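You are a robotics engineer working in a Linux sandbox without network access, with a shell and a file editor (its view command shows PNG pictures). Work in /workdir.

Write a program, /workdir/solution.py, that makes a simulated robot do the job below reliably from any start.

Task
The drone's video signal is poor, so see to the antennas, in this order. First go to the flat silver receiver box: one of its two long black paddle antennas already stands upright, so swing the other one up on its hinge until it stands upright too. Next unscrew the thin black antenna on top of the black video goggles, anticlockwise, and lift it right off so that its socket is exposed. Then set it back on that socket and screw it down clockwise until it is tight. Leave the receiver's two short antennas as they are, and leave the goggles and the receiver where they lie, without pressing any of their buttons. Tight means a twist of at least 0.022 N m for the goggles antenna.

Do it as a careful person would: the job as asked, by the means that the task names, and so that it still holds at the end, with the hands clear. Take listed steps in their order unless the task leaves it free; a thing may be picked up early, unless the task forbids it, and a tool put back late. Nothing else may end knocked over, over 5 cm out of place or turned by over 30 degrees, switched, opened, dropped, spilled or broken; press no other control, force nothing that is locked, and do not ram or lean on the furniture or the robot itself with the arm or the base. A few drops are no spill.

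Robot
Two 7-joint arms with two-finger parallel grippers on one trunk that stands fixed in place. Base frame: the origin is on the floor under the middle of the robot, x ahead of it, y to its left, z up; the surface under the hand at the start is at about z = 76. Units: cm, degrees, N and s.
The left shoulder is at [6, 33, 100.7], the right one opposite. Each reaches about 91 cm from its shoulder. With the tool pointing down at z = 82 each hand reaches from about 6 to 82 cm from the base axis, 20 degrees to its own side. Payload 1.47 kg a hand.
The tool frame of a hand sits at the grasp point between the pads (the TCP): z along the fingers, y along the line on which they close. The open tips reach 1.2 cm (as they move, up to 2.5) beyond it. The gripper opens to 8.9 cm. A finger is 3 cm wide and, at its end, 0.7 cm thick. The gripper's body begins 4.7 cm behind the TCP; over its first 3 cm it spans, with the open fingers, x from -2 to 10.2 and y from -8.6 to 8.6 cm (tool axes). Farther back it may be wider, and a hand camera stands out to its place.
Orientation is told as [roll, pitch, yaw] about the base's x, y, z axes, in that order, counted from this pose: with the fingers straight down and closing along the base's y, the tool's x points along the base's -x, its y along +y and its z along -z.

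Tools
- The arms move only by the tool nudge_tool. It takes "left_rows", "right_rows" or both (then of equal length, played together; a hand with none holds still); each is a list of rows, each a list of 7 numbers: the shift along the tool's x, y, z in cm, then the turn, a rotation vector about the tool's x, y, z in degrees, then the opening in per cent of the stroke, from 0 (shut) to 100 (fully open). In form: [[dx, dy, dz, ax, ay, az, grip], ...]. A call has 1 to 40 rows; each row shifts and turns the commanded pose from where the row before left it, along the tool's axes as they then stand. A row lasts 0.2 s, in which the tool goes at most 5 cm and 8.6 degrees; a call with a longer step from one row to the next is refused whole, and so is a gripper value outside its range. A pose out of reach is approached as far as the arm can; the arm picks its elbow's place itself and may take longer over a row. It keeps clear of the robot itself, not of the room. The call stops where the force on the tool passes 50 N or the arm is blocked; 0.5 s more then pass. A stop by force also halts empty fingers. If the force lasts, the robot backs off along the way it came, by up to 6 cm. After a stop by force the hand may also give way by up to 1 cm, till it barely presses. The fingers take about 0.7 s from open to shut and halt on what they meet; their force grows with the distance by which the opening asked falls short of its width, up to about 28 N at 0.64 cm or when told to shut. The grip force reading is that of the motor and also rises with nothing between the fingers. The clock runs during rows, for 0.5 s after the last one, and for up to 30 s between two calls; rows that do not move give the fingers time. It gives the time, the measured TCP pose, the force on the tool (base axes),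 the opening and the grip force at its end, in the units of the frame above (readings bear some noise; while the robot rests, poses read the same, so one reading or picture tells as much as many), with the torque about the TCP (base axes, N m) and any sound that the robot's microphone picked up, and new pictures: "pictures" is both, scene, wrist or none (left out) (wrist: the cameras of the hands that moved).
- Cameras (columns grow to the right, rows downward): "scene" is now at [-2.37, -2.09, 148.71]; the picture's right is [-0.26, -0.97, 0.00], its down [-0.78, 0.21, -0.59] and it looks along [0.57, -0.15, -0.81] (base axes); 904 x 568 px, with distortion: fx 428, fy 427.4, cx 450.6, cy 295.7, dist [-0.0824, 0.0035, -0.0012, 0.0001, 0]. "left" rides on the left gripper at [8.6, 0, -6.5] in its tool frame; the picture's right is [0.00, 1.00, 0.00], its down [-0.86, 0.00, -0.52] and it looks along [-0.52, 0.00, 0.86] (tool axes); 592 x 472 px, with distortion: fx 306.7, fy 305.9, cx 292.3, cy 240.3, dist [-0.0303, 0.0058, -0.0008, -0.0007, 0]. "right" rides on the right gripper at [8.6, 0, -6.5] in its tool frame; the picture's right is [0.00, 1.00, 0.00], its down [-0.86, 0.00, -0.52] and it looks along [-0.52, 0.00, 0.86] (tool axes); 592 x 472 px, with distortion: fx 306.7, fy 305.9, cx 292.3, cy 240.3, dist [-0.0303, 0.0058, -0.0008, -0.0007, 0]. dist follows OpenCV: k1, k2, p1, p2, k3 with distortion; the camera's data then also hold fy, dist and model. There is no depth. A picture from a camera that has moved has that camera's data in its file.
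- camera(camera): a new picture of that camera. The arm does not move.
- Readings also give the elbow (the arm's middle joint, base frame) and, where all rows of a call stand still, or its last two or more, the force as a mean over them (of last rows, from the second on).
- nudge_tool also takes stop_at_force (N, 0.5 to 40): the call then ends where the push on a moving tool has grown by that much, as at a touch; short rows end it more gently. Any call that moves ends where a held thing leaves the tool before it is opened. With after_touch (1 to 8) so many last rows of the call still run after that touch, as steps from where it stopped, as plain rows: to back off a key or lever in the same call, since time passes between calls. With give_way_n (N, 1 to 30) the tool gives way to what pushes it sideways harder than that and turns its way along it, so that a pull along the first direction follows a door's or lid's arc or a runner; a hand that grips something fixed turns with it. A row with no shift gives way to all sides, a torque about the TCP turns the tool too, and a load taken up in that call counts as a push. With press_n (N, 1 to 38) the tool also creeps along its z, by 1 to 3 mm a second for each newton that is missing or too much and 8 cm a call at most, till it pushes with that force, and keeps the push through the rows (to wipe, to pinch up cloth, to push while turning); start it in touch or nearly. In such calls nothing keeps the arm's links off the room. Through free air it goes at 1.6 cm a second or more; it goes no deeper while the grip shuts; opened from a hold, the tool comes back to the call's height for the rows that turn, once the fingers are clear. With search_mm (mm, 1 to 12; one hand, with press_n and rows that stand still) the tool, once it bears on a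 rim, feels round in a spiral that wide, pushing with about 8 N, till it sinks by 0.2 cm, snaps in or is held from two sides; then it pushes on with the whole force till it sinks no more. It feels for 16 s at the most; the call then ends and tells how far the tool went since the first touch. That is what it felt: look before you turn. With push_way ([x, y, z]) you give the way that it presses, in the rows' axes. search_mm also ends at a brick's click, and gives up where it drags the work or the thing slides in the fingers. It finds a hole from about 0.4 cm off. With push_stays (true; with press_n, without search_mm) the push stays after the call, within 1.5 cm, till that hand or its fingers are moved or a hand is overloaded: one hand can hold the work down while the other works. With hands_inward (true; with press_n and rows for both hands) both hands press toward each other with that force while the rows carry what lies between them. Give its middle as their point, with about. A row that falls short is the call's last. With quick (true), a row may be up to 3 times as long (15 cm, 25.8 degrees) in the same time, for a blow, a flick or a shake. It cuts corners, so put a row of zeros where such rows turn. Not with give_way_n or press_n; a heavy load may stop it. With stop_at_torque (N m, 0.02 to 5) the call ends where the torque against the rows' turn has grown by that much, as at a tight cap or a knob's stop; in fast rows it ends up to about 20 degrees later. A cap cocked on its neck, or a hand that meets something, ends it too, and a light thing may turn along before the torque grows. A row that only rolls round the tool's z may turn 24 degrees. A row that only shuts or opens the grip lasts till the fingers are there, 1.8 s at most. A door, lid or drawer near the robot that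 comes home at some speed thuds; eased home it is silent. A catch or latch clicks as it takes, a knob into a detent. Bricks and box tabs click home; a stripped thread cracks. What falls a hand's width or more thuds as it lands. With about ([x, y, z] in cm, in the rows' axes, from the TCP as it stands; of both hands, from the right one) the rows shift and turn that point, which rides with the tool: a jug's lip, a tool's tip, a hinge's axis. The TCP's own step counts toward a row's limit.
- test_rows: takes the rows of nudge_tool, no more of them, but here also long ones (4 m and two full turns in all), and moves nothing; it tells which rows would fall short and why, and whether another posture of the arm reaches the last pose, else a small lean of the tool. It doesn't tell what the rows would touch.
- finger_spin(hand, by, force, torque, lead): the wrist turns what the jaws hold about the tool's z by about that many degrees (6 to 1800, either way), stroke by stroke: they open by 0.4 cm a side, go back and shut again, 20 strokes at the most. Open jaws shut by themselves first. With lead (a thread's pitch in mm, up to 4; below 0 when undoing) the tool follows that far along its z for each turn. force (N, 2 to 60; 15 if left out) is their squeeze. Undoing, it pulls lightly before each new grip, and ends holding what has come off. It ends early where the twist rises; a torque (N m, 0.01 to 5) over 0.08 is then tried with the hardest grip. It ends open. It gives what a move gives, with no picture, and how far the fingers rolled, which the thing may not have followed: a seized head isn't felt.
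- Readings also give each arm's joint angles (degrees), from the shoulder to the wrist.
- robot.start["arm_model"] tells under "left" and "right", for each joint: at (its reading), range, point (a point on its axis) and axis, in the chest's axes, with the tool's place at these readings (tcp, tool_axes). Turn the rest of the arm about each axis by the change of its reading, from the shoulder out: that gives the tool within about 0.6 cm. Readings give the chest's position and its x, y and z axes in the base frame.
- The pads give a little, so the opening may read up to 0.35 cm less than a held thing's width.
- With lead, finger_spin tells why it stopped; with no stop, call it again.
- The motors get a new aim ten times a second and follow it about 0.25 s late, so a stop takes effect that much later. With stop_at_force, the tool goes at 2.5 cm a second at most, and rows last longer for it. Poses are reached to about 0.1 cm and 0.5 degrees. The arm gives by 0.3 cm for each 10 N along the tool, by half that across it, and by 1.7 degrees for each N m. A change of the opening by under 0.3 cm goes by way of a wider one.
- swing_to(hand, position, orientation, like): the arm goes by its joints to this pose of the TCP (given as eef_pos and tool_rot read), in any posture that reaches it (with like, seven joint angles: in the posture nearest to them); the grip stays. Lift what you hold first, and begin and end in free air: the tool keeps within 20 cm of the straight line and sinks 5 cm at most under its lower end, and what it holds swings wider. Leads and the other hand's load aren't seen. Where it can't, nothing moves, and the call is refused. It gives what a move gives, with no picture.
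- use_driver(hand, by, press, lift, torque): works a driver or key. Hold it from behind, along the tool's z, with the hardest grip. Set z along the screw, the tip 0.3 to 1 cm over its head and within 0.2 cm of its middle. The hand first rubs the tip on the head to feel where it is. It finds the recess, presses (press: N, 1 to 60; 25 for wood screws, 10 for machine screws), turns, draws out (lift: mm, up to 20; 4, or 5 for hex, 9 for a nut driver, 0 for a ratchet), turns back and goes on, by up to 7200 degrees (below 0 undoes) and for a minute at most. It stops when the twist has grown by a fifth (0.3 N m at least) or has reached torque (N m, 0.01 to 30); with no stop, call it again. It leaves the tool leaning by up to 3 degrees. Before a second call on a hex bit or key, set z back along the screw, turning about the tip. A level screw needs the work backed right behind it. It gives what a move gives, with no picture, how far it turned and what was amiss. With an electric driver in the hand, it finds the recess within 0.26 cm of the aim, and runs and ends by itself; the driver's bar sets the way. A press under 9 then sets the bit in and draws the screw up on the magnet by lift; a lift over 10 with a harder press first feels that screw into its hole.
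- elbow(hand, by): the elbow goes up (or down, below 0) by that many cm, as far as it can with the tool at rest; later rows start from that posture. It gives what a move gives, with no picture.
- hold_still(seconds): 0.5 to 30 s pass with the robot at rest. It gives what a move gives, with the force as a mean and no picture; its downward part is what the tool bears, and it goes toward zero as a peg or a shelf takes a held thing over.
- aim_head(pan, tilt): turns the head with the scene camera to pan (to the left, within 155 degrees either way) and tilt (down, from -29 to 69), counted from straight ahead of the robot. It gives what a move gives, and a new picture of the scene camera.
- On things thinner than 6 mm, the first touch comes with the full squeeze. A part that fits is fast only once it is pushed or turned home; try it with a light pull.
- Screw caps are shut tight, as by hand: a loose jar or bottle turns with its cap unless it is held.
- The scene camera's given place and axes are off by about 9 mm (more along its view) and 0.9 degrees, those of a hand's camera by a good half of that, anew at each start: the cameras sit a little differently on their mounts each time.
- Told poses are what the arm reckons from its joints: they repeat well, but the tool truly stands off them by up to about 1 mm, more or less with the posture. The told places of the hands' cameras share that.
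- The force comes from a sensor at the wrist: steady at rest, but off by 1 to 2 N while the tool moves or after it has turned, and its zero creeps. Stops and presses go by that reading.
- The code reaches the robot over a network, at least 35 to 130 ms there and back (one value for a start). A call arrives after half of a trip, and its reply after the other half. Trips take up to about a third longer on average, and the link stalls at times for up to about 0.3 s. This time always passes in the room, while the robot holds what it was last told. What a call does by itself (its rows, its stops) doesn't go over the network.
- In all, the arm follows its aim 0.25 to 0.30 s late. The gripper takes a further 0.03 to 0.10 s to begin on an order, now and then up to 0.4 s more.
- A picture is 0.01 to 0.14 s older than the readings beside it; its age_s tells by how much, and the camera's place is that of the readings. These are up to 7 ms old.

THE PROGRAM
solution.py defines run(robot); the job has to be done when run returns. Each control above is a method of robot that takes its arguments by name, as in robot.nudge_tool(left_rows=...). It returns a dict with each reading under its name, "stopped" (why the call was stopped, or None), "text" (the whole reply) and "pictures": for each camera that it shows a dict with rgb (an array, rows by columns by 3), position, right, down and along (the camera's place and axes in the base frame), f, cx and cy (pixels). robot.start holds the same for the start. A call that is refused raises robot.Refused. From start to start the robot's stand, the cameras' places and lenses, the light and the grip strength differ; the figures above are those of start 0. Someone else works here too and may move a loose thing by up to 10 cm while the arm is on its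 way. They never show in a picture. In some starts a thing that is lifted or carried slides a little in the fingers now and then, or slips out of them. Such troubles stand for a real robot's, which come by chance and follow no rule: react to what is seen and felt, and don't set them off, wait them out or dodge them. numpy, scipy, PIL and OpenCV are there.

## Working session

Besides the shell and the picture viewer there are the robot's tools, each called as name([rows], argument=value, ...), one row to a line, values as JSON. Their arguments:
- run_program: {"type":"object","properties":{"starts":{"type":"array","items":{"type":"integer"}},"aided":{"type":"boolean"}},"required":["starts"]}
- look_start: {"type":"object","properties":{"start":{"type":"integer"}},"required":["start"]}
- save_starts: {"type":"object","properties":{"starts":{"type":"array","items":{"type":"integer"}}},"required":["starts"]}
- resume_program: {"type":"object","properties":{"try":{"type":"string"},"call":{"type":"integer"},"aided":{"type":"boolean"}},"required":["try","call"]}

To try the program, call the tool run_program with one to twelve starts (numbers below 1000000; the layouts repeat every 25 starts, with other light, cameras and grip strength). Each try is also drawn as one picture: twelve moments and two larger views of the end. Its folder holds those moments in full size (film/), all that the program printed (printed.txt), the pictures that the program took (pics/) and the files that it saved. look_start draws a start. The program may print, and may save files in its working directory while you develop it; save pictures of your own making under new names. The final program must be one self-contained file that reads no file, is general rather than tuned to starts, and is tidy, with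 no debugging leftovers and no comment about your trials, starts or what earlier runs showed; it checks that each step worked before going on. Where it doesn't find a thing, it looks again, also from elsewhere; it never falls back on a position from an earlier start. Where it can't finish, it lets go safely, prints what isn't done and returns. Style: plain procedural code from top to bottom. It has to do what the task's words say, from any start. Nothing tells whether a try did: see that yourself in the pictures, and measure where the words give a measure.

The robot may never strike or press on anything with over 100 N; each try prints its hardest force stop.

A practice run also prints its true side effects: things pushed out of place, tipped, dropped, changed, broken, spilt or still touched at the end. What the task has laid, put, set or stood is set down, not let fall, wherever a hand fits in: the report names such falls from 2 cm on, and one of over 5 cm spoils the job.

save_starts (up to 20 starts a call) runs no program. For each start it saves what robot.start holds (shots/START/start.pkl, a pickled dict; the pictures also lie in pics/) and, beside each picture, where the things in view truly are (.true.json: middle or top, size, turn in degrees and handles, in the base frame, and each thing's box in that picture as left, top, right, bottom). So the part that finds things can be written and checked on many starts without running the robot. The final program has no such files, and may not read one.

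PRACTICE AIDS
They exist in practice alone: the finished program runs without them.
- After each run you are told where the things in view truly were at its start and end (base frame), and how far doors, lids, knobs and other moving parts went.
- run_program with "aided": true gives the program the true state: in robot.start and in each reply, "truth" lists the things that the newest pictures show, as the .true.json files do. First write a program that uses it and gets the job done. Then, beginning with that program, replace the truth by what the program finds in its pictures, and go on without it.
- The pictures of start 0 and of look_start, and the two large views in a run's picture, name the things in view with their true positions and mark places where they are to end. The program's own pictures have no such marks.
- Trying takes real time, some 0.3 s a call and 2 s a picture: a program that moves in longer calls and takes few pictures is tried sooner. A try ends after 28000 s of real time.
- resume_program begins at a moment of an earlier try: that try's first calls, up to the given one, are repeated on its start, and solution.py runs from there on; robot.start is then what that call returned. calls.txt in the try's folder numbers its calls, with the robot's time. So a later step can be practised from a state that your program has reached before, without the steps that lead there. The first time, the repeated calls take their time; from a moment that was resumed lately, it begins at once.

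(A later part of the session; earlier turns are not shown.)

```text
truly, parts that move: first receiver paddle antenna turns from 14 (shut) to 90 (open) degrees: 13.7 at the start, 13.7 to 89.1 on the way, 89.1 at the end; front left motor turns from 0 (shut) to 360 (open) degrees: -0 at the start, -0 to -0 on the way, -0 at the end; goggles search button slides from 0 (shut) to 1 (open) mm: -0 at the start, -0 to -0 on the way, -0 at the end; second receiver paddle antenna turns from 13 (shut) to 90 (open) degrees: 90 at the start, 90 to 90 on the way, 90 at the end; goggles power button slides from 0 (shut) to 1 (open) mm: -0 at the start, -0 to -0 on the way, -0 at the end; goggles channel up button slides from 0 (shut) to 1 (open) mm: -0 at the start, -0 to -0 on the way, -0 at the end; goggles band up button slides from 0 (shut) to 1 (open) mm: -0 at the start, -0 to -0 on the way, -0 at the end; first receiver stub antenna turns from 0 (shut) to 90 (open) degrees: -0 at the start, -0 to -0 on the way, -0 at the end
The antenna is tight at 0.045 N m.

start 448: the program ran to its end; ended at 358 s after 252 calls; force stops 0; side effects: none; picture: runs/027_start448/film.png
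truly, at the start (base frame, cm): first receiver paddle antenna middle [63.6, 26.1, 78.7], turned to 13.7 degrees (shut 14.0, open 90.0); video goggles middle [48.1, -32.3, 80.3], turned -79.0 degrees; goggles antenna middle [54.1, -26.6, 88.5], turned -79.0 degrees; goggles search button middle [53.4, -25.5, 84.3], slid to -0.0 (shut 0.0, open 0.1); goggles power button middle [54.1, -28.8, 84.2], slid to -0.0 (shut 0.0, open 0.1); goggles channel up button middle [54.4, -30.0, 84.2], slid to -0.0 (shut 0.0, open 0.1); camera record button middle [65.9, -2.3, 90.6], slid to -0.0 (shut 0.0, open 0.1); camera power button middle [68.1, -7.7, 90.6], slid to -0.0 (shut 0.0, open 0.1); goggles band up button middle [54.7, -31.1, 84.2], slid to -0.0 (shut 0.0, open 0.1); front right motor middle [68.7, -27.3, 97.0], turned to -0.0 degrees (shut 0.0, open 360.0); goggles menu button middle [54.9, -32.2, 84.2], slid to -0.0 (shut 0.0, open 0.1); action camera middle [68.1, -4.3, 90.1], turned -90.0 degrees; front left motor middle [68.7, 18.7, 97.0], turned to -0.0 degrees (shut 0.0, open 360.0); goggles band down button middle [55.3, -34.2, 84.2], slid to -0.0 (shut 0.0, open 0.1); first goggles side strap middle [34.6, -26.2, 77.7], its own corners [[40.1, -25.1, 79.5], [38.8, -25.2, 81.6], [30.7, -31.9, 76.3], [33.1, -31.9, 76.3]], 59% lying open; goggles channel down button middle [55.6, -35.7, 84.2], slid to -0.0 (shut 0.0, open 0.1)
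truly, at the end (base frame, cm): first receiver paddle antenna middle [61.5, 19.7, 83.7], turned to 89.2 degrees (shut 14.0, open 90.0); video goggles middle [48.3, -31.9, 80.3], turned -80.0 degrees; goggles antenna middle [53.4, -26.1, 88.5], turned 44.0 degrees; goggles top strap middle [37.7, -33.6, 80.2], its own corners [[40.0, -34.1, 84.3], [39.9, -31.7, 84.3], [34.8, -33.3, 76.3], [35.4, -35.6, 76.3]], 62% lying open; goggles search button middle [53.6, -25.1, 84.3], slid to -0.0 (shut 0.0, open 0.1); goggles power button middle [54.3, -28.5, 84.2], slid to -0.0 (shut 0.0, open 0.1); first goggles side strap middle [34.7, -26.1, 77.7], its own corners [[40.4, -24.6, 79.5], [39.1, -24.6, 81.6], [30.7, -31.8, 76.3], [33.0, -31.8, 76.3]], 61% lying open; goggles head pad middle [32.8, -34.7, 76.4], turned -83.0 degrees; front right motor middle [68.7, -27.3, 97.0], turned to -0.0 degrees (shut 0.0, open 360.0); second goggles side strap middle [37.8, -42.0, 77.4], its own corners [[42.2, -42.2, 81.5], [43.6, -41.3, 79.8], [33.8, -37.5, 76.3], [31.5, -38.1, 76.3]], 77% lying open; front left motor middle [68.7, 18.7, 97.0], turned to -0.0 degrees (shut 0.0, open 360.0); second receiver paddle antenna middle [62.7, 16.5, 83.9], turned to 90.0 degrees (shut 13.0, open 90.0); first receiver stub antenna middle [56.8, 21.4, 77.2], turned to -0.0 degrees (shut 0.0, open 90.0); video receiver middle [55.9, 15.3, 77.0], turned -68.0 degrees; transmitter power button middle [68.2, -23.3, 81.7], slid to -0.0 (shut 0.0, open 0.1); transmitter bind button middle [68.6, -22.0, 81.7], slid to -0.0 (shut 0.0, open 0.1)
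truly, parts that move: first receiver paddle antenna turns from 14 (shut) to 90 (open) degrees: 13.7 at the start, 13.7 to 89.2 on the way, 89.2 at the end; goggles search button slides from 0 (shut) to 1 (open) mm: -0 at the start, -0 to -0 on the way, -0 at the end; goggles power button slides from 0 (shut) to 1 (open) mm: -0 at the start, -0 to -0 on the way, -0 at the end; goggles channel up button slides from 0 (shut) to 1 (open) mm: -0 at the start, -0 to -0 on the way, -0 at the end; camera record button slides from 0 (shut) to 1 (open) mm: -0 at the start, -0 to -0 on the way, -0 at the end; camera power button slides from 0 (shut) to 1 (open) mm: -0 at the start, -0 to -0 on the way, -0 at the end; goggles band up button slides from 0 (shut) to 1 (open) mm: -0 at the start, -0 to -0 on the way, -0 at the end; front right motor turns from 0 (shut) to 360 (open) degrees: -0 at the start, -0 to -0 on the way, -0 at the end
The antenna is tight at 0.060 N m.

start 549: the program ran to its end; ended at 353 s after 255 calls; force stops 0; side effects: none; picture: runs/027_start549/film.png
truly, at the start (base frame, cm): first receiver paddle antenna middle [63.6, 26.1, 78.7], turned to 13.7 degrees (shut 14.0, open 90.0); video goggles middle [48.1, -32.3, 80.3], turned -79.0 degrees; goggles antenna middle [54.1, -26.6, 88.5], turned -79.0 degrees; goggles search button middle [53.4, -25.5, 84.3], slid to -0.0 (shut 0.0, open 0.1); front left motor middle [68.7, 18.7, 97.0], turned to -0.0 degrees (shut 0.0, open 360.0); front right motor middle [68.7, -27.3, 97.0], turned to -0.0 degrees (shut 0.0, open 360.0); second receiver paddle antenna middle [62.7, 17.0, 83.9], turned to 90.0 degrees (shut 13.0, open 90.0); goggles band down button middle [55.3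, -34.2, 84.2], slid to -0.0 (shut 0.0, open 0.1); video receiver middle [56.0, 15.6, 77.0], turned -66.0 degrees; goggles top strap middle [37.6, -34.0, 80.2], its own corners [[39.8, -34.6, 84.3], [39.7, -32.2, 84.3], [34.7, -33.6, 76.3], [35.2, -35.9, 76.3]], 61% lying open; goggles channel down button middle [55.6, -35.7, 84.2], slid to -0.0 (shut 0.0, open 0.1); first receiver stub antenna middle [56.7, 21.8, 77.2], turned to -0.0 degrees (shut 0.0, open 90.0); first goggles side strap middle [34.6, -26.2, 77.7], its own corners [[40.1, -25.1, 79.5], [38.8, -25.2, 81.6], [30.7, -31.9, 76.3], [33.1, -31.9, 76.3]], 59% lying open; camera power button middle [68.1, -7.7, 90.6], slid to -0.0 (shut 0.0, open 0.1); camera record button middle [65.9, -2.3, 90.6], slid to -0.0 (shut 0.0, open 0.1); second receiver stub antenna middle [61.2, 12.1, 77.2], turned to -0.0 degrees (shut 0.0, open 90.0)
truly, at the end (base frame, cm): first receiver paddle antenna middle [61.5, 19.7, 83.7], turned to 89.3 degrees (shut 14.0, open 90.0); video goggles middle [48.2, -31.8, 80.3], turned -79.0 degrees; goggles antenna middle [53.2, -25.9, 88.5], turned 43.0 degrees; goggles top strap middle [37.7, -33.7, 80.2], its own corners [[39.9, -34.2, 84.3], [39.8, -31.8, 84.3], [34.8, -33.4, 76.3], [35.3, -35.7, 76.3]], 60% lying open; goggles search button middle [53.4, -25.0, 84.3], slid to -0.0 (shut 0.0, open 0.1); goggles power button middle [54.2, -28.4, 84.2], slid to -0.0 (shut 0.0, open 0.1); goggles channel up button middle [54.5, -29.5, 84.2], slid to -0.0 (shut 0.0, open 0.1); first goggles side strap middle [34.6, -26.1, 77.7], its own corners [[40.2, -24.7, 79.5], [38.9, -24.7, 81.6], [30.7, -31.9, 76.3], [33.1, -31.8, 76.3]], 61% lying open; goggles head pad middle [32.8,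 -34.8, 76.3], turned -84.0 degrees; front right motor middle [68.7, -27.3, 97.0], turned to -0.0 degrees (shut 0.0, open 360.0); second goggles side strap middle [37.7, -41.9, 77.4], its own corners [[42.3, -42.3, 81.5], [43.6, -41.3, 79.8], [33.7, -37.6, 76.3], [31.4, -38.2, 76.3]], 75% lying open; front left motor middle [68.7, 18.7, 97.0], turned to -0.0 degrees (shut 0.0, open 360.0); second receiver paddle antenna middle [62.8, 16.5, 83.9], turned to 90.0 degrees (shut 13.0, open 90.0); first receiver stub antenna middle [56.9, 21.5, 77.2], turned to -0.0 degrees (shut 0.0, open 90.0); video receiver middle [56.0, 15.3, 77.0], turned -68.0 degrees; transmitter power button middle [68.2, -23.3, 81.7], slid to -0.0 (shut 0.0, open 0.1)
truly, parts that move: first receiver paddle antenna turns from 14 (shut) to 90 (open) degrees: 13.7 at the start, 13.7 to 89.3 on the way, 89.3 at the end; goggles search button slides from 0 (shut) to 1 (open) mm: -0 at the start, -0 to -0 on the way, -0 at the end; front left motor turns from 0 (shut) to 360 (open) degrees: -0 at the start, -0 to -0 on the way, -0 at the end; front right motor turns from 0 (shut) to 360 (open) degrees: -0 at the start, -0 to -0 on the way, -0 at the end; second receiver paddle antenna turns from 13 (shut) to 90 (open) degrees: 90 at the start, 90 to 90 on the way, 90 at the end; goggles band down button slides from 0 (shut) to 1 (open) mm: -0 at the start, -0 to -0 on the way, -0 at the end; goggles channel down button slides from 0 (shut) to 1 (open) mm: -0 at the start, -0 to -0 on the way, -0 at the end; first receiver stub antenna turns from 0 (shut) to 90 (open) degrees: -0 at the start, -0 to -0 on the way, -0 at the end
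The antenna is tight at 0.044 N m.

start 650: the program ran to its end; ended at 355 s after 247 calls; force stops 0; side effects: none; picture: runs/027_start650/film.png
truly, at the start (base frame, cm): first receiver paddle antenna middle [68.6, 26.1, 78.7], turned to 13.7 degrees (shut 14.0, open 90.0); video goggles middle [53.1, -32.3, 80.3], turned -79.0 degrees; goggles search button middle [58.4, -25.5, 84.3], slid to -0.0 (shut 0.0, open 0.1); first goggles side strap middle [39.6, -26.2, 77.7], its own corners [[45.1, -25.1, 79.5], [43.8, -25.2, 81.6], [35.7, -31.9, 76.3], [38.1, -31.9, 76.3]], 59% lying open; goggles top strap middle [42.6, -34.0, 80.2], its own corners [[44.8, -34.6, 84.3], [44.7, -32.2, 84.3], [39.7, -33.6, 76.3], [40.2, -35.9, 76.3]], 61% lying open; goggles band down button middle [60.3, -34.2, 84.2], slid to -0.0 (shut 0.0, open 0.1); camera record button middle [70.9, -2.3, 90.6], slid to -0.0 (shut 0.0, open 0.1); camera power button middle [73.1, -7.7, 90.6], slid to -0.0 (shut 0.0, open 0.1); goggles channel down button middle [60.6, -35.7, 84.2], slid to -0.0 (shut 0.0, open 0.1); goggles head pad middle [37.7, -34.9, 76.3], turned -87.0 degrees; action camera middle [73.1, -4.3, 90.1], turned -90.0 degrees; front left motor middle [73.7, 18.7, 97.0], turned to -0.0 degrees (shut 0.0, open 360.0); transmitter power button middle [73.2, -23.3, 81.7], slid to -0.0 (shut 0.0, open 0.1); transmitter bind button middle [73.6, -22.0, 81.7], slid to -0.0 (shut 0.0, open 0.1); transmitter beeper button middle [74.0, -20.7, 81.7], slid to -0.0 (shut 0.0, open 0.1); transmitter calibrate button middle [74.4, -19.3, 81.7], slid to -0.0 (shut 0.0, open 0.1)
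truly, at the end (base frame, cm): first receiver paddle antenna middle [66.4, 19.7, 83.7], turned to 89.0 degrees (shut 14.0, open 90.0); video goggles middle [53.2, -32.0, 80.3], turned -78.0 degrees; goggles top strap middle [42.6, -33.9, 80.2], its own corners [[44.9, -34.5, 84.3], [44.8, -32.1, 84.3], [39.7, -33.5, 76.3], [40.2, -35.9, 76.3]], 61% lying open; goggles antenna middle [58.1, -26.1, 88.5], turned 46.0 degrees; first goggles side strap middle [39.6, -26.2, 77.7], its own corners [[45.2, -25.0, 79.5], [43.9, -25.0, 81.5], [35.7, -31.9, 76.3], [38.1, -31.9, 76.3]], 61% lying open; goggles head pad middle [37.7, -34.9, 76.3], turned -86.0 degrees; second goggles side strap middle [42.5, -42.0, 77.4], its own corners [[47.3, -42.5, 81.5], [48.7, -41.5, 79.8], [38.6, -37.7, 76.3], [36.2, -38.2, 76.3]], 73% lying open; front right motor middle [73.7, -27.3, 97.0], turned to -0.0 degrees (shut 0.0, open 360.0); front left motor middle [73.7, 18.7, 97.0], turned to -0.0 degrees (shut 0.0, open 360.0); first receiver stub antenna middle [61.8, 21.4, 77.2], turned to -0.0 degrees (shut 0.0, open 90.0); second receiver paddle antenna middle [67.7, 16.5, 83.9], turned to 90.0 degrees (shut 13.0, open 90.0); video receiver middle [60.9, 15.3, 77.0], turned -68.0 degrees; transmitter power button middle [73.2, -23.3, 81.7], slid to -0.0 (shut 0.0, open 0.1); transmitter bind button middle [73.6, -22.0, 81.7], slid to -0.0 (shut 0.0, open 0.1)
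truly, parts that move: first receiver paddle antenna turns from 14 (shut) to 90 (open) degrees: 13.7 at the start, 13.7 to 89 on the way, 89 at the end; goggles search button slides from 0 (shut) to 1 (open) mm: -0 at the start, -0 to -0 on the way, -0 at the end; goggles band down button slides from 0 (shut) to 1 (open) mm: -0 at the start, -0 to -0 on the way, -0 at the end; camera record button slides from 0 (shut) to 1 (open) mm: -0 at the start, -0 to -0 on the way, -0 at the end; camera power button slides from 0 (shut) to 1 (open) mm: -0 at the start, -0 to -0 on the way, -0 at the end; goggles channel down button slides from 0 (shut) to 1 (open) mm: -0 at the start, -0 to -0 on the way, -0 at the end; front left motor turns from 0 (shut) to 360 (open) degrees: -0 at the start, -0 to -0 on the way, -0 at the end; transmitter power button slides from 0 (shut) to 1 (open) mm: -0 at the start, -0 to -0 on the way, -0 at the end
The antenna is tight at 0.045 N m.

start 751: the program ran to its end; ended at 343 s after 252 calls; force stops 0; side effects: none; picture: runs/027_start751/film.png
truly, at the start (base frame, cm): first receiver paddle antenna middle [63.6, 31.1, 78.7], turned to 13.7 degrees (shut 14.0, open 90.0); video goggles middle [48.1, -27.3, 80.3], turned -79.0 degrees; goggles antenna middle [54.1, -21.6, 88.5], turned -79.0 degrees; goggles search button middle [53.4, -20.5, 84.3], slid to -0.0 (shut 0.0, open 0.1); goggles power button middle [54.1, -23.8, 84.2], slid to -0.0 (shut 0.0, open 0.1); goggles channel up button middle [54.4, -25.0, 84.2], slid to -0.0 (shut 0.0, open 0.1); goggles band up button middle [54.7, -26.1, 84.2], slid to -0.0 (shut 0.0, open 0.1); goggles menu button middle [54.9, -27.2, 84.2], slid to -0.0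 (shut 0.0, open 0.1); goggles band down button middle [55.3, -29.2, 84.2], slid to -0.0 (shut 0.0, open 0.1); goggles channel down button middle [55.6, -30.7, 84.2], slid to -0.0 (shut 0.0, open 0.1); goggles top strap middle [37.6, -29.0, 80.2], its own corners [[39.8, -29.6, 84.3], [39.7, -27.2, 84.3], [34.7, -28.6, 76.3], [35.2, -30.9, 76.3]], 61% lying open; first goggles side strap middle [34.6, -21.2, 77.7], its own corners [[40.1, -20.1, 79.5], [38.8, -20.2, 81.6], [30.7, -26.9, 76.3], [33.1, -26.9, 76.3]], 59% lying open; front left motor middle [68.7, 23.7, 97.0], turned to -0.0 degrees (shut 0.0, open 360.0); second receiver paddle antenna middle [62.7, 22.0, 83.9], turned to 90.0 degrees (shut 13.0, open 90.0); first receiver stub antenna middle [56.7, 26.8, 77.2], turned to -0.0 degrees (shut 0.0, open 90.0); camera power button middle [68.1, -2.7, 90.6], slid to -0.0 (shut 0.0, open 0.1)
truly, at the end (base frame, cm): first receiver paddle antenna middle [61.3, 24.7, 83.7], turned to 89.3 degrees (shut 14.0, open 90.0); video goggles middle [48.4, -27.0, 80.3], turned -79.0 degrees; goggles antenna middle [53.3, -21.1, 88.5], turned 44.0 degrees; goggles top strap middle [37.7, -28.8, 80.2], its own corners [[40.1, -29.4, 84.3], [40.0, -27.0, 84.3], [34.7, -28.4, 76.4], [35.3, -30.8, 76.4]], 64% lying open; goggles menu button middle [55.1, -26.9, 84.2], slid to -0.0 (shut 0.0, open 0.1); goggles band up button middle [54.9, -25.8, 84.2], slid to -0.0 (shut 0.0, open 0.1); goggles channel up button middle [54.6, -24.7, 84.2], slid to -0.0 (shut 0.0, open 0.1); goggles power button middle [54.3, -23.5, 84.2], slid to -0.0 (shut 0.0, open 0.1); goggles search button middle [53.6, -20.2, 84.3], slid to -0.0 (shut 0.0, open 0.1); second goggles side strap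 middle [37.7, -37.0, 77.4], its own corners [[42.4, -37.5, 81.5], [43.8, -36.5, 79.8], [33.7, -32.6, 76.3], [31.4, -33.2, 76.3]], 75% lying open; first goggles side strap middle [34.7, -21.2, 77.7], its own corners [[40.3, -19.9, 79.5], [39.0, -19.9, 81.6], [30.7, -26.9, 76.3], [33.1, -26.8, 76.3]], 60% lying open; goggles head pad middle [32.8, -29.8, 76.4], turned -85.0 degrees; front left motor middle [68.7, 23.7, 97.0], turned to -0.0 degrees (shut 0.0, open 360.0); front right motor middle [68.7, -22.3, 97.0], turned to -0.0 degrees (shut 0.0, open 360.0); second receiver paddle antenna middle [62.6, 21.6, 83.9], turned to 90.0 degrees (shut 13.0, open 90.0); first receiver stub antenna middle [56.6, 26.4, 77.2], turned to -0.0 degrees (shut 0.0, open 90.0)
truly, parts that move: first receiver paddle antenna turns from 14 (shut) to 90 (open) degrees: 13.7 at the start, 13.7 to 89.3 on the way, 89.3 at the end; goggles search button slides from 0 (shut) to 1 (open) mm: -0 at the start, -0 to -0 on the way, -0 at the end; goggles power button slides from 0 (shut) to 1 (open) mm: -0 at the start, -0 to -0 on the way, -0 at the end; goggles channel up button slides from 0 (shut) to 1 (open) mm: -0 at the start, -0 to -0 on the way, -0 at the end; goggles band up button slides from 0 (shut) to 1 (open) mm: -0 at the start, -0 to -0 on the way, -0 at the end; goggles menu button slides from 0 (shut) to 1 (open) mm: -0 at the start, -0 to -0 on the way, -0 at the end; goggles band down button slides from 0 (shut) to 1 (open) mm: -0 at the start, -0 to -0 on the way, -0 at the end; goggles channel down button slides from 0 (shut) to 1 (open) mm: -0 at the start, -0 to -0 on the way, -0 at the end
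The antenna is tight at 0.056 N m.

start 852: the program ran to its end; ended at 366 s after 250 calls; force stops 0; side effects: none; picture: runs/027_start852/film.png
truly, at the start (base frame, cm): first receiver paddle antenna middle [63.6, 26.1, 78.7], turned to 13.7 degrees (shut 14.0, open 90.0); video goggles middle [48.1, -32.3, 80.3], turned -79.0 degrees; goggles antenna middle [54.1, -26.6, 88.5], turned -79.0 degrees; goggles search button middle [53.4, -25.5, 84.3], slid to -0.0 (shut 0.0, open 0.1); goggles power button middle [54.1, -28.8, 84.2], slid to -0.0 (shut 0.0, open 0.1); goggles channel up button middle [54.4, -30.0, 84.2], slid to -0.0 (shut 0.0, open 0.1); front left motor middle [68.7, 18.7, 97.0], turned to -0.0 degrees (shut 0.0, open 360.0); goggles band up button middle [54.7, -31.1, 84.2], slid to -0.0 (shut 0.0, open 0.1); goggles menu button middle [54.9, -32.2, 84.2], slid to -0.0 (shut 0.0, open 0.1); second receiver paddle antenna middle [62.7, 17.0, 83.9], turned to 90.0 degrees (shut 13.0, open 90.0); goggles band down button middle [55.3, -34.2, 84.2], slid to -0.0 (shut 0.0, open 0.1); first goggles side strap middle [34.6, -26.2, 77.7], its own corners [[40.1, -25.1, 79.5], [38.8, -25.2, 81.6], [30.7, -31.9, 76.3], [33.1, -31.9, 76.3]], 59% lying open; goggles top strap middle [37.6, -34.0, 80.2], its own corners [[39.8, -34.6, 84.3], [39.7, -32.2, 84.3], [34.7, -33.6, 76.3], [35.2, -35.9, 76.3]], 61% lying open; front right motor middle [68.7, -27.3, 97.0], turned to -0.0 degrees (shut 0.0, open 360.0); first receiver stub antenna middle [56.7, 21.8, 77.2], turned to -0.0 degrees (shut 0.0, open 90.0); goggles channel down button middle [55.6, -35.7, 84.2], slid to -0.0 (shut 0.0, open 0.1)
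truly, at the end (base frame, cm): first receiver paddle antenna middle [61.5, 19.8, 83.7], turned to 89.2 degrees (shut 14.0, open 90.0); video goggles middle [48.4, -31.8, 80.3], turned -80.0 degrees; goggles antenna middle [53.5, -26.1, 88.5], turned 44.0 degrees; goggles top strap middle [37.8, -33.5, 80.3], its own corners [[40.1, -34.0, 84.3], [40.1, -31.6, 84.3], [34.8, -33.3, 76.4], [35.4, -35.6, 76.4]], 64% lying open; goggles search button middle [53.8, -25.1, 84.3], slid to -0.0 (shut 0.0, open 0.1); first goggles side strap middle [34.8, -26.1, 77.7], its own corners [[40.6, -24.6, 79.5], [39.3, -24.6, 81.6], [30.7, -31.8, 76.3], [33.1, -31.7, 76.4]], 61% lying open; goggles head pad middle [32.9, -34.7, 76.4], turned -83.0 degrees; second goggles side strap middle [37.9, -41.9, 77.4], its own corners [[42.3, -42.2, 81.5], [43.6, -41.2, 79.8], [33.9, -37.5, 76.4], [31.6, -38.1, 76.3]], 76% lying open; front right motor middle [68.7, -27.3, 97.0], turned to -0.0 degrees (shut 0.0, open 360.0); front left motor middle [68.7, 18.7, 97.0], turned to -0.0 degrees (shut 0.0, open 360.0); second receiver paddle antenna middle [62.8, 16.7, 83.9], turned to 90.0 degrees (shut 13.0, open 90.0); first receiver stub antenna middle [56.8, 21.6, 77.2], turned to -0.0 degrees (shut 0.0, open 90.0); video receiver middle [56.0, 15.4, 77.0], turned -67.0 degrees; transmitter power button middle [68.2, -23.3, 81.7], slid to -0.0 (shut 0.0, open 0.1); transmitter bind button middle [68.6, -22.0, 81.7], slid to -0.0 (shut 0.0, open 0.1); transmitter beeper button middle [69.0, -20.7, 81.7], slid to -0.0 (shut 0.0, open 0.1)
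truly, parts that move: first receiver paddle antenna turns from 14 (shut) to 90 (open) degrees: 13.7 at the start, 13.7 to 89.2 on the way, 89.2 at the end; goggles search button slides from 0 (shut) to 1 (open) mm: -0 at the start, -0 to -0 on the way, -0 at the end; goggles power button slides from 0 (shut) to 1 (open) mm: -0 at the start, -0 to -0 on the way, -0 at the end; goggles channel up button slides from 0 (shut) to 1 (open) mm: -0 at the start, -0 to -0 on the way, -0 at the end; front left motor turns from 0 (shut) to 360 (open) degrees: -0 at the start, -0 to -0 on the way, -0 at the end; goggles band up button slides from 0 (shut) to 1 (open) mm: -0 at the start, -0 to -0 on the way, -0 at the end; goggles menu button slides from 0 (shut) to 1 (open) mm: -0 at the start, -0 to -0 on the way, -0 at the end; second receiver paddle antenna turns from 13 (shut) to 90 (open) degrees: 90 at the start, 90 to 90 on the way, 90 at the end
The antenna is tight at 0.045 N m.

start 953: the program ran to its end; ended at 362 s after 257 calls; force stops 0; side effects: none; picture: runs/027_start953/film.png
truly, at the start (base frame, cm): first receiver paddle antenna middle [68.6, 26.1, 78.7], turned to 13.7 degrees (shut 14.0, open 90.0); video goggles middle [53.1, -32.3, 80.3], turned -79.0 degrees; goggles antenna middle [59.1, -26.6, 88.5], turned -79.0 degrees; goggles search button middle [58.4, -25.5, 84.3], slid to -0.0 (shut 0.0, open 0.1); goggles power button middle [59.1, -28.8, 84.2], slid to -0.0 (shut 0.0, open 0.1); goggles channel up button middle [59.4, -30.0, 84.2], slid to -0.0 (shut 0.0, open 0.1); goggles band up button middle [59.7, -31.1, 84.2], slid to -0.0 (shut 0.0, open 0.1); goggles menu button middle [59.9, -32.2, 84.2],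 slid to -0.0 (shut 0.0, open 0.1); first goggles side strap middle [39.6, -26.2, 77.7], its own corners [[45.1, -25.1, 79.5], [43.8, -25.2, 81.6], [35.7, -31.9, 76.3], [38.1, -31.9, 76.3]], 59% lying open; goggles top strap middle [42.6, -34.0, 80.2], its own corners [[44.8, -34.6, 84.3], [44.7, -32.2, 84.3], [39.7, -33.6, 76.3], [40.2, -35.9, 76.3]], 61% lying open; goggles band down button middle [60.3, -34.2, 84.2], slid to -0.0 (shut 0.0, open 0.1); goggles channel down button middle [60.6, -35.7, 84.2], slid to -0.0 (shut 0.0, open 0.1); front right motor middle [73.7, -27.3, 97.0], turned to -0.0 degrees (shut 0.0, open 360.0); camera power button middle [73.1, -7.7, 90.6], slid to -0.0 (shut 0.0, open 0.1); goggles head pad middle [37.7, -34.9, 76.3], turned -87.0 degrees; camera record button middle [70.9, -2.3, 90.6], slid to -0.0 (shut 0.0, open 0.1)
truly, at the end (base frame, cm): first receiver paddle antenna middle [66.5, 19.7, 83.7], turned to 89.2 degrees (shut 14.0, open 90.0); video goggles middle [52.6, -31.6, 80.3], turned -84.0 degrees; goggles top strap middle [42.8, -32.8, 80.1], its own corners [[44.1, -33.2, 84.3], [44.2, -30.8, 84.3], [39.9, -32.9, 76.3], [40.7, -35.2, 76.3]], 56% lying open; goggles antenna middle [58.1, -26.2, 88.5], turned 33.0 degrees; first goggles side strap middle [39.5, -25.7, 77.7], its own corners [[45.2, -23.8, 79.5], [43.9, -23.7, 81.6], [35.7, -31.8, 76.3], [38.1, -31.5, 76.3]], 63% lying open; goggles search button middle [58.4, -25.3, 84.3], slid to -0.0 (shut 0.0, open 0.1); goggles head pad middle [38.1, -34.5, 76.3], turned -79.0 degrees; second goggles side strap middle [42.8, -42.0, 77.4], its own corners [[45.6, -41.5, 81.5], [47.1, -40.6, 79.8], [39.3, -37.2, 76.3], [37.0, -38.0, 76.3]], 80% lying open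; front right motor middle [73.7, -27.3, 97.0], turned to -0.0 degrees (shut 0.0, open 360.0); front left motor middle [73.7, 18.7, 97.0], turned to -0.0 degrees (shut 0.0, open 360.0); first receiver stub antenna middle [61.8, 21.4, 77.2], turned to -0.0 degrees (shut 0.0, open 90.0); second receiver paddle antenna middle [67.7, 16.5, 83.9], turned to 90.0 degrees (shut 13.0, open 90.0); video receiver middle [60.9, 15.3, 77.0], turned -68.0 degrees; transmitter power button middle [73.2, -23.3, 81.7], slid to -0.0 (shut 0.0, open 0.1); transmitter bind button middle [73.6, -22.0, 81.7], slid to -0.0 (shut 0.0, open 0.1)
truly, parts that move: first receiver paddle antenna turns from 14 (shut) to 90 (open) degrees: 13.7 at the start, 13.7 to 89.2 on the way, 89.2 at the end; goggles search button slides from 0 (shut) to 1 (open) mm: -0 at the start, -0 to -0 on the way, -0 at the end; goggles power button slides from 0 (shut) to 1 (open) mm: -0 at the start, -0 to -0 on the way, -0 at the end; goggles channel up button slides from 0 (shut) to 1 (open) mm: -0 at the start, -0 to -0 on the way, -0 at the end; goggles band up button slides from 0 (shut) to 1 (open) mm: -0 at the start, -0 to -0 on the way, -0 at the end; goggles menu button slides from 0 (shut) to 1 (open) mm: -0 at the start, -0 to -0 on the way, -0 at the end; goggles band down button slides from 0 (shut) to 1 (open) mm: -0 at the start, -0 to -0 on the way, -0 at the end; goggles channel down button slides from 0 (shut) to 1 (open) mm: -0 at the start, -0 to -0 on the way, -0 at the end
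The antenna is tight at 0.045 N m.

start 1054: the program ran to its end; ended at 361 s after 250 calls; force stops 0; side effects: none; picture: runs/027_start1054/film.png
truly, at the start (base frame, cm): first receiver paddle antenna middle [63.6, 31.1, 78.7], turned to 13.7 degrees (shut 14.0, open 90.0); video goggles middle [48.1, -27.3, 80.3], turned -79.0 degrees; goggles antenna middle [54.1, -21.6, 88.5], turned -79.0 degrees; goggles search button middle [53.4, -20.5, 84.3], slid to -0.0 (shut 0.0, open 0.1); goggles power button middle [54.1, -23.8, 84.2], slid to -0.0 (shut 0.0, open 0.1); goggles channel up button middle [54.4, -25.0, 84.2], slid to -0.0 (shut 0.0, open 0.1); goggles band up button middle [54.7, -26.1, 84.2], slid to -0.0 (shut 0.0, open 0.1); goggles menu button middle [54.9, -27.2, 84.2], slid to -0.0 (shut 0.0, open 0.1); goggles band down button middle [55.3, -29.2, 84.2], slid to -0.0 (shut 0.0, open 0.1); first goggles side strap middle [34.6, -21.2, 77.7], its own corners [[40.1, -20.1, 79.5], [38.8, -20.2, 81.6], [30.7, -26.9, 76.3], [33.1, -26.9, 76.3]], 59% lying open; goggles channel down button middle [55.6, -30.7, 84.2], slid to -0.0 (shut 0.0, open 0.1); goggles top strap middle [37.6, -29.0, 80.2], its own corners [[39.8, -29.6, 84.3], [39.7, -27.2, 84.3], [34.7, -28.6, 76.3], [35.2, -30.9, 76.3]], 61% lying open; front left motor middle [68.7, 23.7, 97.0], turned to -0.0 degrees (shut 0.0, open 360.0); second receiver paddle antenna middle [62.7, 22.0, 83.9], turned to 90.0 degrees (shut 13.0, open 90.0); camera power button middle [68.1, -2.7, 90.6], slid to -0.0 (shut 0.0, open 0.1); first receiver stub antenna middle [56.7, 26.8, 77.2], turned to -0.0 degrees (shut 0.0, open 90.0)
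truly, at the end (base frame, cm): first receiver paddle antenna middle [61.4, 24.7, 83.7], turned to 88.9 degrees (shut 14.0, open 90.0); video goggles middle [48.5, -27.0, 80.3], turned -79.0 degrees; goggles antenna middle [53.4, -21.1, 88.5], turned 44.0 degrees; goggles top strap middle [37.7, -28.9, 80.3], its own corners [[40.2, -29.5, 84.3], [40.0, -27.1, 84.3], [34.7, -28.5, 76.4], [35.2, -30.8, 76.4]], 66% lying open; goggles band up button middle [55.0, -25.8, 84.2], slid to -0.0 (shut 0.0, open 0.1); goggles channel up button middle [54.7, -24.7, 84.2], slid to -0.0 (shut 0.0, open 0.1); goggles power button middle [54.4, -23.6, 84.2], slid to -0.0 (shut 0.0, open 0.1); goggles search button middle [53.6, -20.2, 84.3], slid to -0.0 (shut 0.0, open 0.1); second goggles side strap middle [37.7, -37.0, 77.4], its own corners [[42.6, -37.6, 81.5], [43.9, -36.6, 79.8], [33.6, -32.6, 76.4], [31.3, -33.2, 76.3]], 75% lying open; first goggles side strap middle [34.7, -21.2, 77.7], its own corners [[40.3, -20.0, 79.5], [39.1, -20.0, 81.6], [30.7, -26.9, 76.3], [33.1, -26.9, 76.4]], 59% lying open; goggles head pad middle [32.7, -29.8, 76.4], turned -86.0 degrees; front left motor middle [68.7, 23.7, 97.0], turned to -0.0 degrees (shut 0.0, open 360.0); front right motor middle [68.7, -22.3, 97.0], turned to -0.0 degrees (shut 0.0, open 360.0); second receiver paddle antenna middle [62.7, 21.5, 83.9], turned to 90.0 degrees (shut 13.0, open 90.0); first receiver stub antenna middle [56.7, 26.4, 77.2], turned to -0.0 degrees (shut 0.0, open 90.0); video receiver middle [55.9, 20.2, 77.0], turned -67.0 degrees
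truly, parts that move: first receiver paddle antenna turns from 14 (shut) to 90 (open) degrees: 13.7 at the start, 13.7 to 88.9 on the way, 88.9 at the end; goggles search button slides from 0 (shut) to 1 (open) mm: -0 at the start, -0 to -0 on the way, -0 at the end; goggles power button slides from 0 (shut) to 1 (open) mm: -0 at the start, -0 to -0 on the way, -0 at the end; goggles channel up button slides from 0 (shut) to 1 (open) mm: -0 at the start, -0 to -0 on the way, -0 at the end; goggles band up button slides from 0 (shut) to 1 (open) mm: -0 at the start, -0 to -0 on the way, -0 at the end; goggles menu button slides from 0 (shut) to 1 (open) mm: -0 at the start, -0 to -0 on the way, -0 at the end; goggles band down button slides from 0 (shut) to 1 (open) mm: -0 at the start, -0 to -0 on the way, -0 at the end; goggles channel down button slides from 0 (shut) to 1 (open) mm: -0 at the start, -0 to -0 on the way, -0 at the end
The antenna is tight at 0.046 N m.

start 1155: the program ran to its end; ended at 353 s after 247 calls; force stops 0; side effects: none; picture: runs/027_start1155/film.png
truly, at the start (base frame, cm): first receiver paddle antenna middle [63.6, 26.1, 78.7], turned to 13.7 degrees (shut 14.0, open 90.0); video goggles middle [48.1, -32.3, 80.3], turned -79.0 degrees; goggles antenna middle [54.1, -26.6, 88.5], turned -79.0 degrees; goggles search button middle [53.4, -25.5, 84.3], slid to -0.0 (shut 0.0, open 0.1); goggles power button middle [54.1, -28.8, 84.2], slid to -0.0 (shut 0.0, open 0.1); goggles channel up button middle [54.4, -30.0, 84.2], slid to -0.0 (shut 0.0, open 0.1); goggles band up button middle [54.7, -31.1, 84.2], slid to -0.0 (shut 0.0, open 0.1); goggles menu button middle [54.9, -32.2, 84.2], slid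 to -0.0 (shut 0.0, open 0.1); front left motor middle [68.7, 18.7, 97.0], turned to -0.0 degrees (shut 0.0, open 360.0); goggles band down button middle [55.3, -34.2, 84.2], slid to -0.0 (shut 0.0, open 0.1); front right motor middle [68.7, -27.3, 97.0], turned to -0.0 degrees (shut 0.0, open 360.0); first goggles side strap middle [34.6, -26.2, 77.7], its own corners [[40.1, -25.1, 79.5], [38.8, -25.2, 81.6], [30.7, -31.9, 76.3], [33.1, -31.9, 76.3]], 59% lying open; goggles top strap middle [37.6, -34.0, 80.2], its own corners [[39.8, -34.6, 84.3], [39.7, -32.2, 84.3], [34.7, -33.6, 76.3], [35.2, -35.9, 76.3]], 61% lying open; goggles channel down button middle [55.6, -35.7, 84.2], slid to -0.0 (shut 0.0, open 0.1); camera power button middle [68.1, -7.7, 90.6], slid to -0.0 (shut 0.0, open 0.1); camera record button middle [65.9, -2.3, 90.6], slid to -0.0 (shut 0.0, open 0.1)
truly, at the end (base frame, cm): first receiver paddle antenna middle [61.4, 19.9, 83.7], turned to 89.4 degrees (shut 14.0, open 90.0); video goggles middle [48.3, -31.9, 80.3], turned -79.0 degrees; goggles antenna middle [53.3, -26.0, 88.5], turned 45.0 degrees; goggles top strap middle [37.7, -33.7, 80.2], its own corners [[40.0, -34.3, 84.3], [39.9, -31.9, 84.3], [34.8, -33.3, 76.3], [35.4, -35.7, 76.3]], 60% lying open; goggles search button middle [53.5, -25.0, 84.3], slid to -0.0 (shut 0.0, open 0.1); first goggles side strap middle [34.7, -26.1, 77.7], its own corners [[40.3, -24.8, 79.5], [39.0, -24.8, 81.6], [30.7, -31.8, 76.3], [33.1, -31.8, 76.3]], 61% lying open; goggles head pad middle [32.8, -34.8, 76.3], turned -84.0 degrees; front right motor middle [68.7, -27.3, 97.0], turned to -0.0 degrees (shut 0.0, open 360.0); second goggles side strap middle [37.8, -41.9, 77.4], its own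 corners [[42.4, -42.3, 81.5], [43.7, -41.3, 79.8], [33.8, -37.5, 76.3], [31.5, -38.1, 76.3]], 74% lying open; front left motor middle [68.7, 18.7, 97.0], turned to -0.0 degrees (shut 0.0, open 360.0); second receiver paddle antenna middle [62.7, 16.7, 83.9], turned to 90.0 degrees (shut 13.0, open 90.0); first receiver stub antenna middle [56.7, 21.6, 77.2], turned to -0.0 degrees (shut 0.0, open 90.0); video receiver middle [55.9, 15.4, 77.0], turned -67.0 degrees; transmitter power button middle [68.2, -23.3, 81.7], slid to -0.0 (shut 0.0, open 0.1); transmitter bind button middle [68.6, -22.0, 81.7], slid to -0.0 (shut 0.0, open 0.1); transmitter beeper button middle [69.0, -20.7, 81.7], slid to -0.0 (shut 0.0, open 0.1)
truly, parts that move: first receiver paddle antenna turns from 14 (shut) to 90 (open) degrees: 13.7 at the start, 13.7 to 89.6 on the way, 89.4 at the end; goggles search button slides from 0 (shut) to 1 (open) mm: -0 at the start, -0 to -0 on the way, -0 at the end; goggles power button slides from 0 (shut) to 1 (open) mm: -0 at the start, -0 to -0 on the way, -0 at the end; goggles channel up button slides from 0 (shut) to 1 (open) mm: -0 at the start, -0 to -0 on the way, -0 at the end; goggles band up button slides from 0 (shut) to 1 (open) mm: -0 at the start, -0 to -0 on the way, -0 at the end; goggles menu button slides from 0 (shut) to 1 (open) mm: -0 at the start, -0 to -0 on the way, -0 at the end; front left motor turns from 0 (shut) to 360 (open) degrees: -0 at the start, -0 to -0 on the way, -0 at the end; goggles band down button slides from 0 (shut) to 1 (open) mm: -0 at the start, -0 to -0 on the way, -0 at the end
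The antenna is tight at 0.050 N m.

start 1256: the program ran to its end; ended at 356 s after 247 calls; force stops 0; side effects: none; picture: runs/027_start1256/film.png
truly, at the start (base frame, cm): first receiver paddle antenna middle [68.6, 26.1, 78.7], turned to 13.7 degrees (shut 14.0, open 90.0); video goggles middle [53.1, -32.3, 80.3], turned -79.0 degrees; goggles antenna middle [59.1, -26.6, 88.5], turned -79.0 degrees; first receiver stub antenna middle [61.7, 21.8, 77.2], turned to -0.0 degrees (shut 0.0, open 90.0); second receiver paddle antenna middle [67.7, 17.0, 83.9], turned to 90.0 degrees (shut 13.0, open 90.0); goggles search button middle [58.4, -25.5, 84.3], slid to -0.0 (shut 0.0, open 0.1); video receiver middle [61.0, 15.6, 77.0], turned -66.0 degrees; front left motor middle [73.7, 18.7, 97.0], turned to -0.0 degrees (shut 0.0, open 360.0); first goggles side strap middle [39.6, -26.2, 77.7], its own corners [[45.1, -25.1, 79.5], [43.8, -25.2, 81.6], [35.7, -31.9, 76.3], [38.1, -31.9, 76.3]], 59% lying open; goggles top strap middle [42.6, -34.0, 80.2], its own corners [[44.8, -34.6, 84.3], [44.7, -32.2, 84.3], [39.7, -33.6, 76.3], [40.2, -35.9, 76.3]], 61% lying open; goggles band down button middle [60.3, -34.2, 84.2], slid to -0.0 (shut 0.0, open 0.1); second receiver stub antenna middle [66.2, 12.1, 77.2], turned to -0.0 degrees (shut 0.0, open 90.0); goggles channel down button middle [60.6, -35.7, 84.2], slid to -0.0 (shut 0.0, open 0.1); front right motor middle [73.7, -27.3, 97.0], turned to -0.0 degrees (shut 0.0, open 360.0); goggles head pad middle [37.7, -34.9, 76.3], turned -87.0 degrees; camera power button middle [73.1, -7.7, 90.6], slid to -0.0 (shut 0.0, open 0.1)
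truly, at the end (base frame, cm): first receiver paddle antenna middle [66.5, 19.7, 83.7], turned to 89.0 degrees (shut 14.0, open 90.0); video goggles middle [53.3, -32.0, 80.3], turned -80.0 degrees; goggles top strap middle [42.7, -33.8, 80.2], its own corners [[45.0, -34.3, 84.3], [44.9, -31.9, 84.3], [39.7, -33.4, 76.3], [40.3, -35.8, 76.3]], 61% lying open; goggles antenna middle [58.4, -26.2, 88.5], turned 46.0 degrees; first goggles side strap middle [39.7, -26.2, 77.7], its own corners [[45.3, -24.8, 79.5], [44.1, -24.9, 81.5], [35.7, -31.9, 76.3], [38.1, -31.8, 76.3]], 60% lying open; goggles head pad middle [37.7, -34.8, 76.3], turned -85.0 degrees; second goggles side strap middle [42.6, -42.0, 77.4], its own corners [[47.2, -42.4, 81.4], [48.6, -41.4, 79.8], [38.7, -37.6, 76.3], [36.3, -38.2, 76.3]], 75% lying open; front right motor middle [73.7, -27.3, 97.0], turned to -0.0 degrees (shut 0.0, open 360.0); front left motor middle [73.7, 18.7, 97.0], turned to -0.0 degrees (shut 0.0, open 360.0); first receiver stub antenna middle [61.8, 21.4, 77.2], turned to -0.0 degrees (shut 0.0, open 90.0); second receiver paddle antenna middle [67.8, 16.5, 83.9], turned to 90.0 degrees (shut 13.0, open 90.0); video receiver middle [61.0, 15.3, 77.0], turned -68.0 degrees; transmitter power button middle [73.2, -23.3, 81.7], slid to -0.0 (shut 0.0, open 0.1); transmitter bind button middle [73.6, -22.0, 81.7], slid to -0.0 (shut 0.0, open 0.1)
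truly, parts that move: first receiver paddle antenna turns from 14 (shut) to 90 (open) degrees: 13.7 at the start, 13.7 to 89 on the way, 89 at the end; first receiver stub antenna turns from 0 (shut) to 90 (open) degrees: -0 at the start, -0 to -0 on the way, -0 at the end; second receiver paddle antenna turns from 13 (shut) to 90 (open) degrees: 90 at the start, 90 to 90 on the way, 90 at the end; goggles search button slides from 0 (shut) to 1 (open) mm: -0 at the start, -0 to -0 on the way, -0 at the end; front left motor turns from 0 (shut) to 360 (open) degrees: -0 at the start, -0 to -0 on the way, -0 at the end; goggles band down button slides from 0 (shut) to 1 (open) mm: -0 at the start, -0 to -0 on the way, -0 at the end; second receiver stub antenna turns from 0 (shut) to 90 (open) degrees: -0 at the start, -0 to -0 on the way, -0 at the end; goggles channel down button slides from 0 (shut) to 1 (open) mm: -0 at the start, -0 to -0 on the way, -0 at the end
The antenna is tight at 0.038 N m.
```

```bash
cd /workdir && cp main.py main_v2.py && cat main.py dev.py > solution.py
```

```text
(no output)
```

run_program(starts=[953], aided=true)

```text
start 953: the program ran to its end; ended at 397 s after 287 calls; force stops 0; side effects: none; picture: runs/028_start953/film.png
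truly, at the start (base frame, cm): first receiver paddle antenna middle [68.6, 26.1, 78.7], turned to 13.7 degrees (shut 14.0, open 90.0); video goggles middle [53.1, -32.3, 80.3], turned -79.0 degrees; goggles antenna middle [59.1, -26.6, 88.5], turned -79.0 degrees; goggles search button middle [58.4, -25.5, 84.3], slid to -0.0 (shut 0.0, open 0.1); goggles power button middle [59.1, -28.8, 84.2], slid to -0.0 (shut 0.0, open 0.1); goggles channel up button middle [59.4, -30.0, 84.2], slid to -0.0 (shut 0.0, open 0.1); goggles band up button middle [59.7, -31.1, 84.2], slid to -0.0 (shut 0.0, open 0.1); goggles menu button middle [59.9, -32.2, 84.2], slid to -0.0 (shut 0.0, open 0.1); first goggles side strap middle [39.6, -26.2, 77.7], its own corners [[45.1, -25.1, 79.5], [43.8, -25.2, 81.6], [35.7, -31.9, 76.3], [38.1, -31.9, 76.3]], 59% lying open; goggles top strap middle [42.6, -34.0, 80.2], its own corners [[44.8, -34.6, 84.3], [44.7, -32.2, 84.3], [39.7, -33.6, 76.3], [40.2, -35.9, 76.3]], 61% lying open; goggles band down button middle [60.3, -34.2, 84.2], slid to -0.0 (shut 0.0, open 0.1); goggles channel down button middle [60.6, -35.7, 84.2], slid to -0.0 (shut 0.0, open 0.1); front right motor middle [73.7, -27.3, 97.0], turned to -0.0 degrees (shut 0.0, open 360.0); camera power button middle [73.1, -7.7, 90.6], slid to -0.0 (shut 0.0, open 0.1); goggles head pad middle [37.7, -34.9, 76.3], turned -87.0 degrees; camera record button middle [70.9, -2.3, 90.6], slid to -0.0 (shut 0.0, open 0.1)
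truly, at the end (base frame, cm): first receiver paddle antenna middle [66.4, 19.7, 83.7], turned to 89.5 degrees (shut 14.0, open 90.0); video goggles middle [51.7, -30.8, 80.3], turned -88.0 degrees; goggles top strap middle [42.9, -31.1, 79.9], its own corners [[43.1, -31.8, 84.3], [43.4, -29.4, 84.3], [40.4, -31.5, 76.3], [41.6, -33.5, 76.3]], 42% lying open; goggles antenna middle [57.9, -25.7, 88.5], turned 3.0 degrees; first goggles side strap middle [39.1, -25.4, 77.9], its own corners [[45.0, -22.5, 79.5], [43.7, -22.3, 81.6], [36.0, -31.3, 76.3], [38.3, -30.5, 76.3]], 57% lying open; goggles power button middle [58.2, -28.4, 84.2], slid to -0.0 (shut 0.0, open 0.1); goggles channel up button middle [58.3, -29.5, 84.2], slid to -0.0 (shut 0.0, open 0.1); goggles band up button middle [58.4, -30.7, 84.2], slid to -0.0 (shut 0.0, open 0.1); goggles menu button middle [58.4, -31.9, 84.2], slid to -0.0 (shut 0.0, open 0.1); goggles search button middle [58.0, -24.9, 84.3], slid to -0.0 (shut 0.0, open 0.1); goggles band down button middle [58.5, -33.9, 84.2], slid to -0.0 (shut 0.0, open 0.1); goggles head pad middle [38.9, -33.4, 76.3], turned -66.0 degrees; goggles channel down button middle [58.5, -35.4, 84.2], slid to -0.0 (shut 0.0, open 0.1); second goggles side strap middle [43.3, -41.0, 77.4], its own corners [[44.1, -40.2, 81.5], [45.6, -39.4, 79.8], [40.7, -35.8, 76.3], [38.7, -37.0, 76.3]], 75% lying open; front right motor middle [73.7, -27.3, 97.0], turned to -0.0 degrees (shut 0.0, open 360.0); front left motor middle [73.7, 18.7, 97.0], turned to -0.0 degrees (shut 0.0, open 360.0)
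truly, parts that move: first receiver paddle antenna turns from 14 (shut) to 90 (open) degrees: 13.7 at the start, 13.7 to 89.5 on the way, 89.5 at the end; goggles search button slides from 0 (shut) to 1 (open) mm: -0 at the start, -0 to -0 on the way, -0 at the end; goggles power button slides from 0 (shut) to 1 (open) mm: -0 at the start, -0 to -0 on the way, -0 at the end; goggles channel up button slides from 0 (shut) to 1 (open) mm: -0 at the start, -0 to -0 on the way, -0 at the end; goggles band up button slides from 0 (shut) to 1 (open) mm: -0 at the start, -0 to -0 on the way, -0 at the end; goggles menu button slides from 0 (shut) to 1 (open) mm: -0 at the start, -0 to -0 on the way, -0 at the end; goggles band down button slides from 0 (shut) to 1 (open) mm: -0 at the start, -0 to -0 on the way, -0 at the end; goggles channel down button slides from 0 (shut) to 1 (open) mm: -0 at the start, -0 to -0 on the way, -0 at the end
The antenna is tight at 0.048 N m.
```

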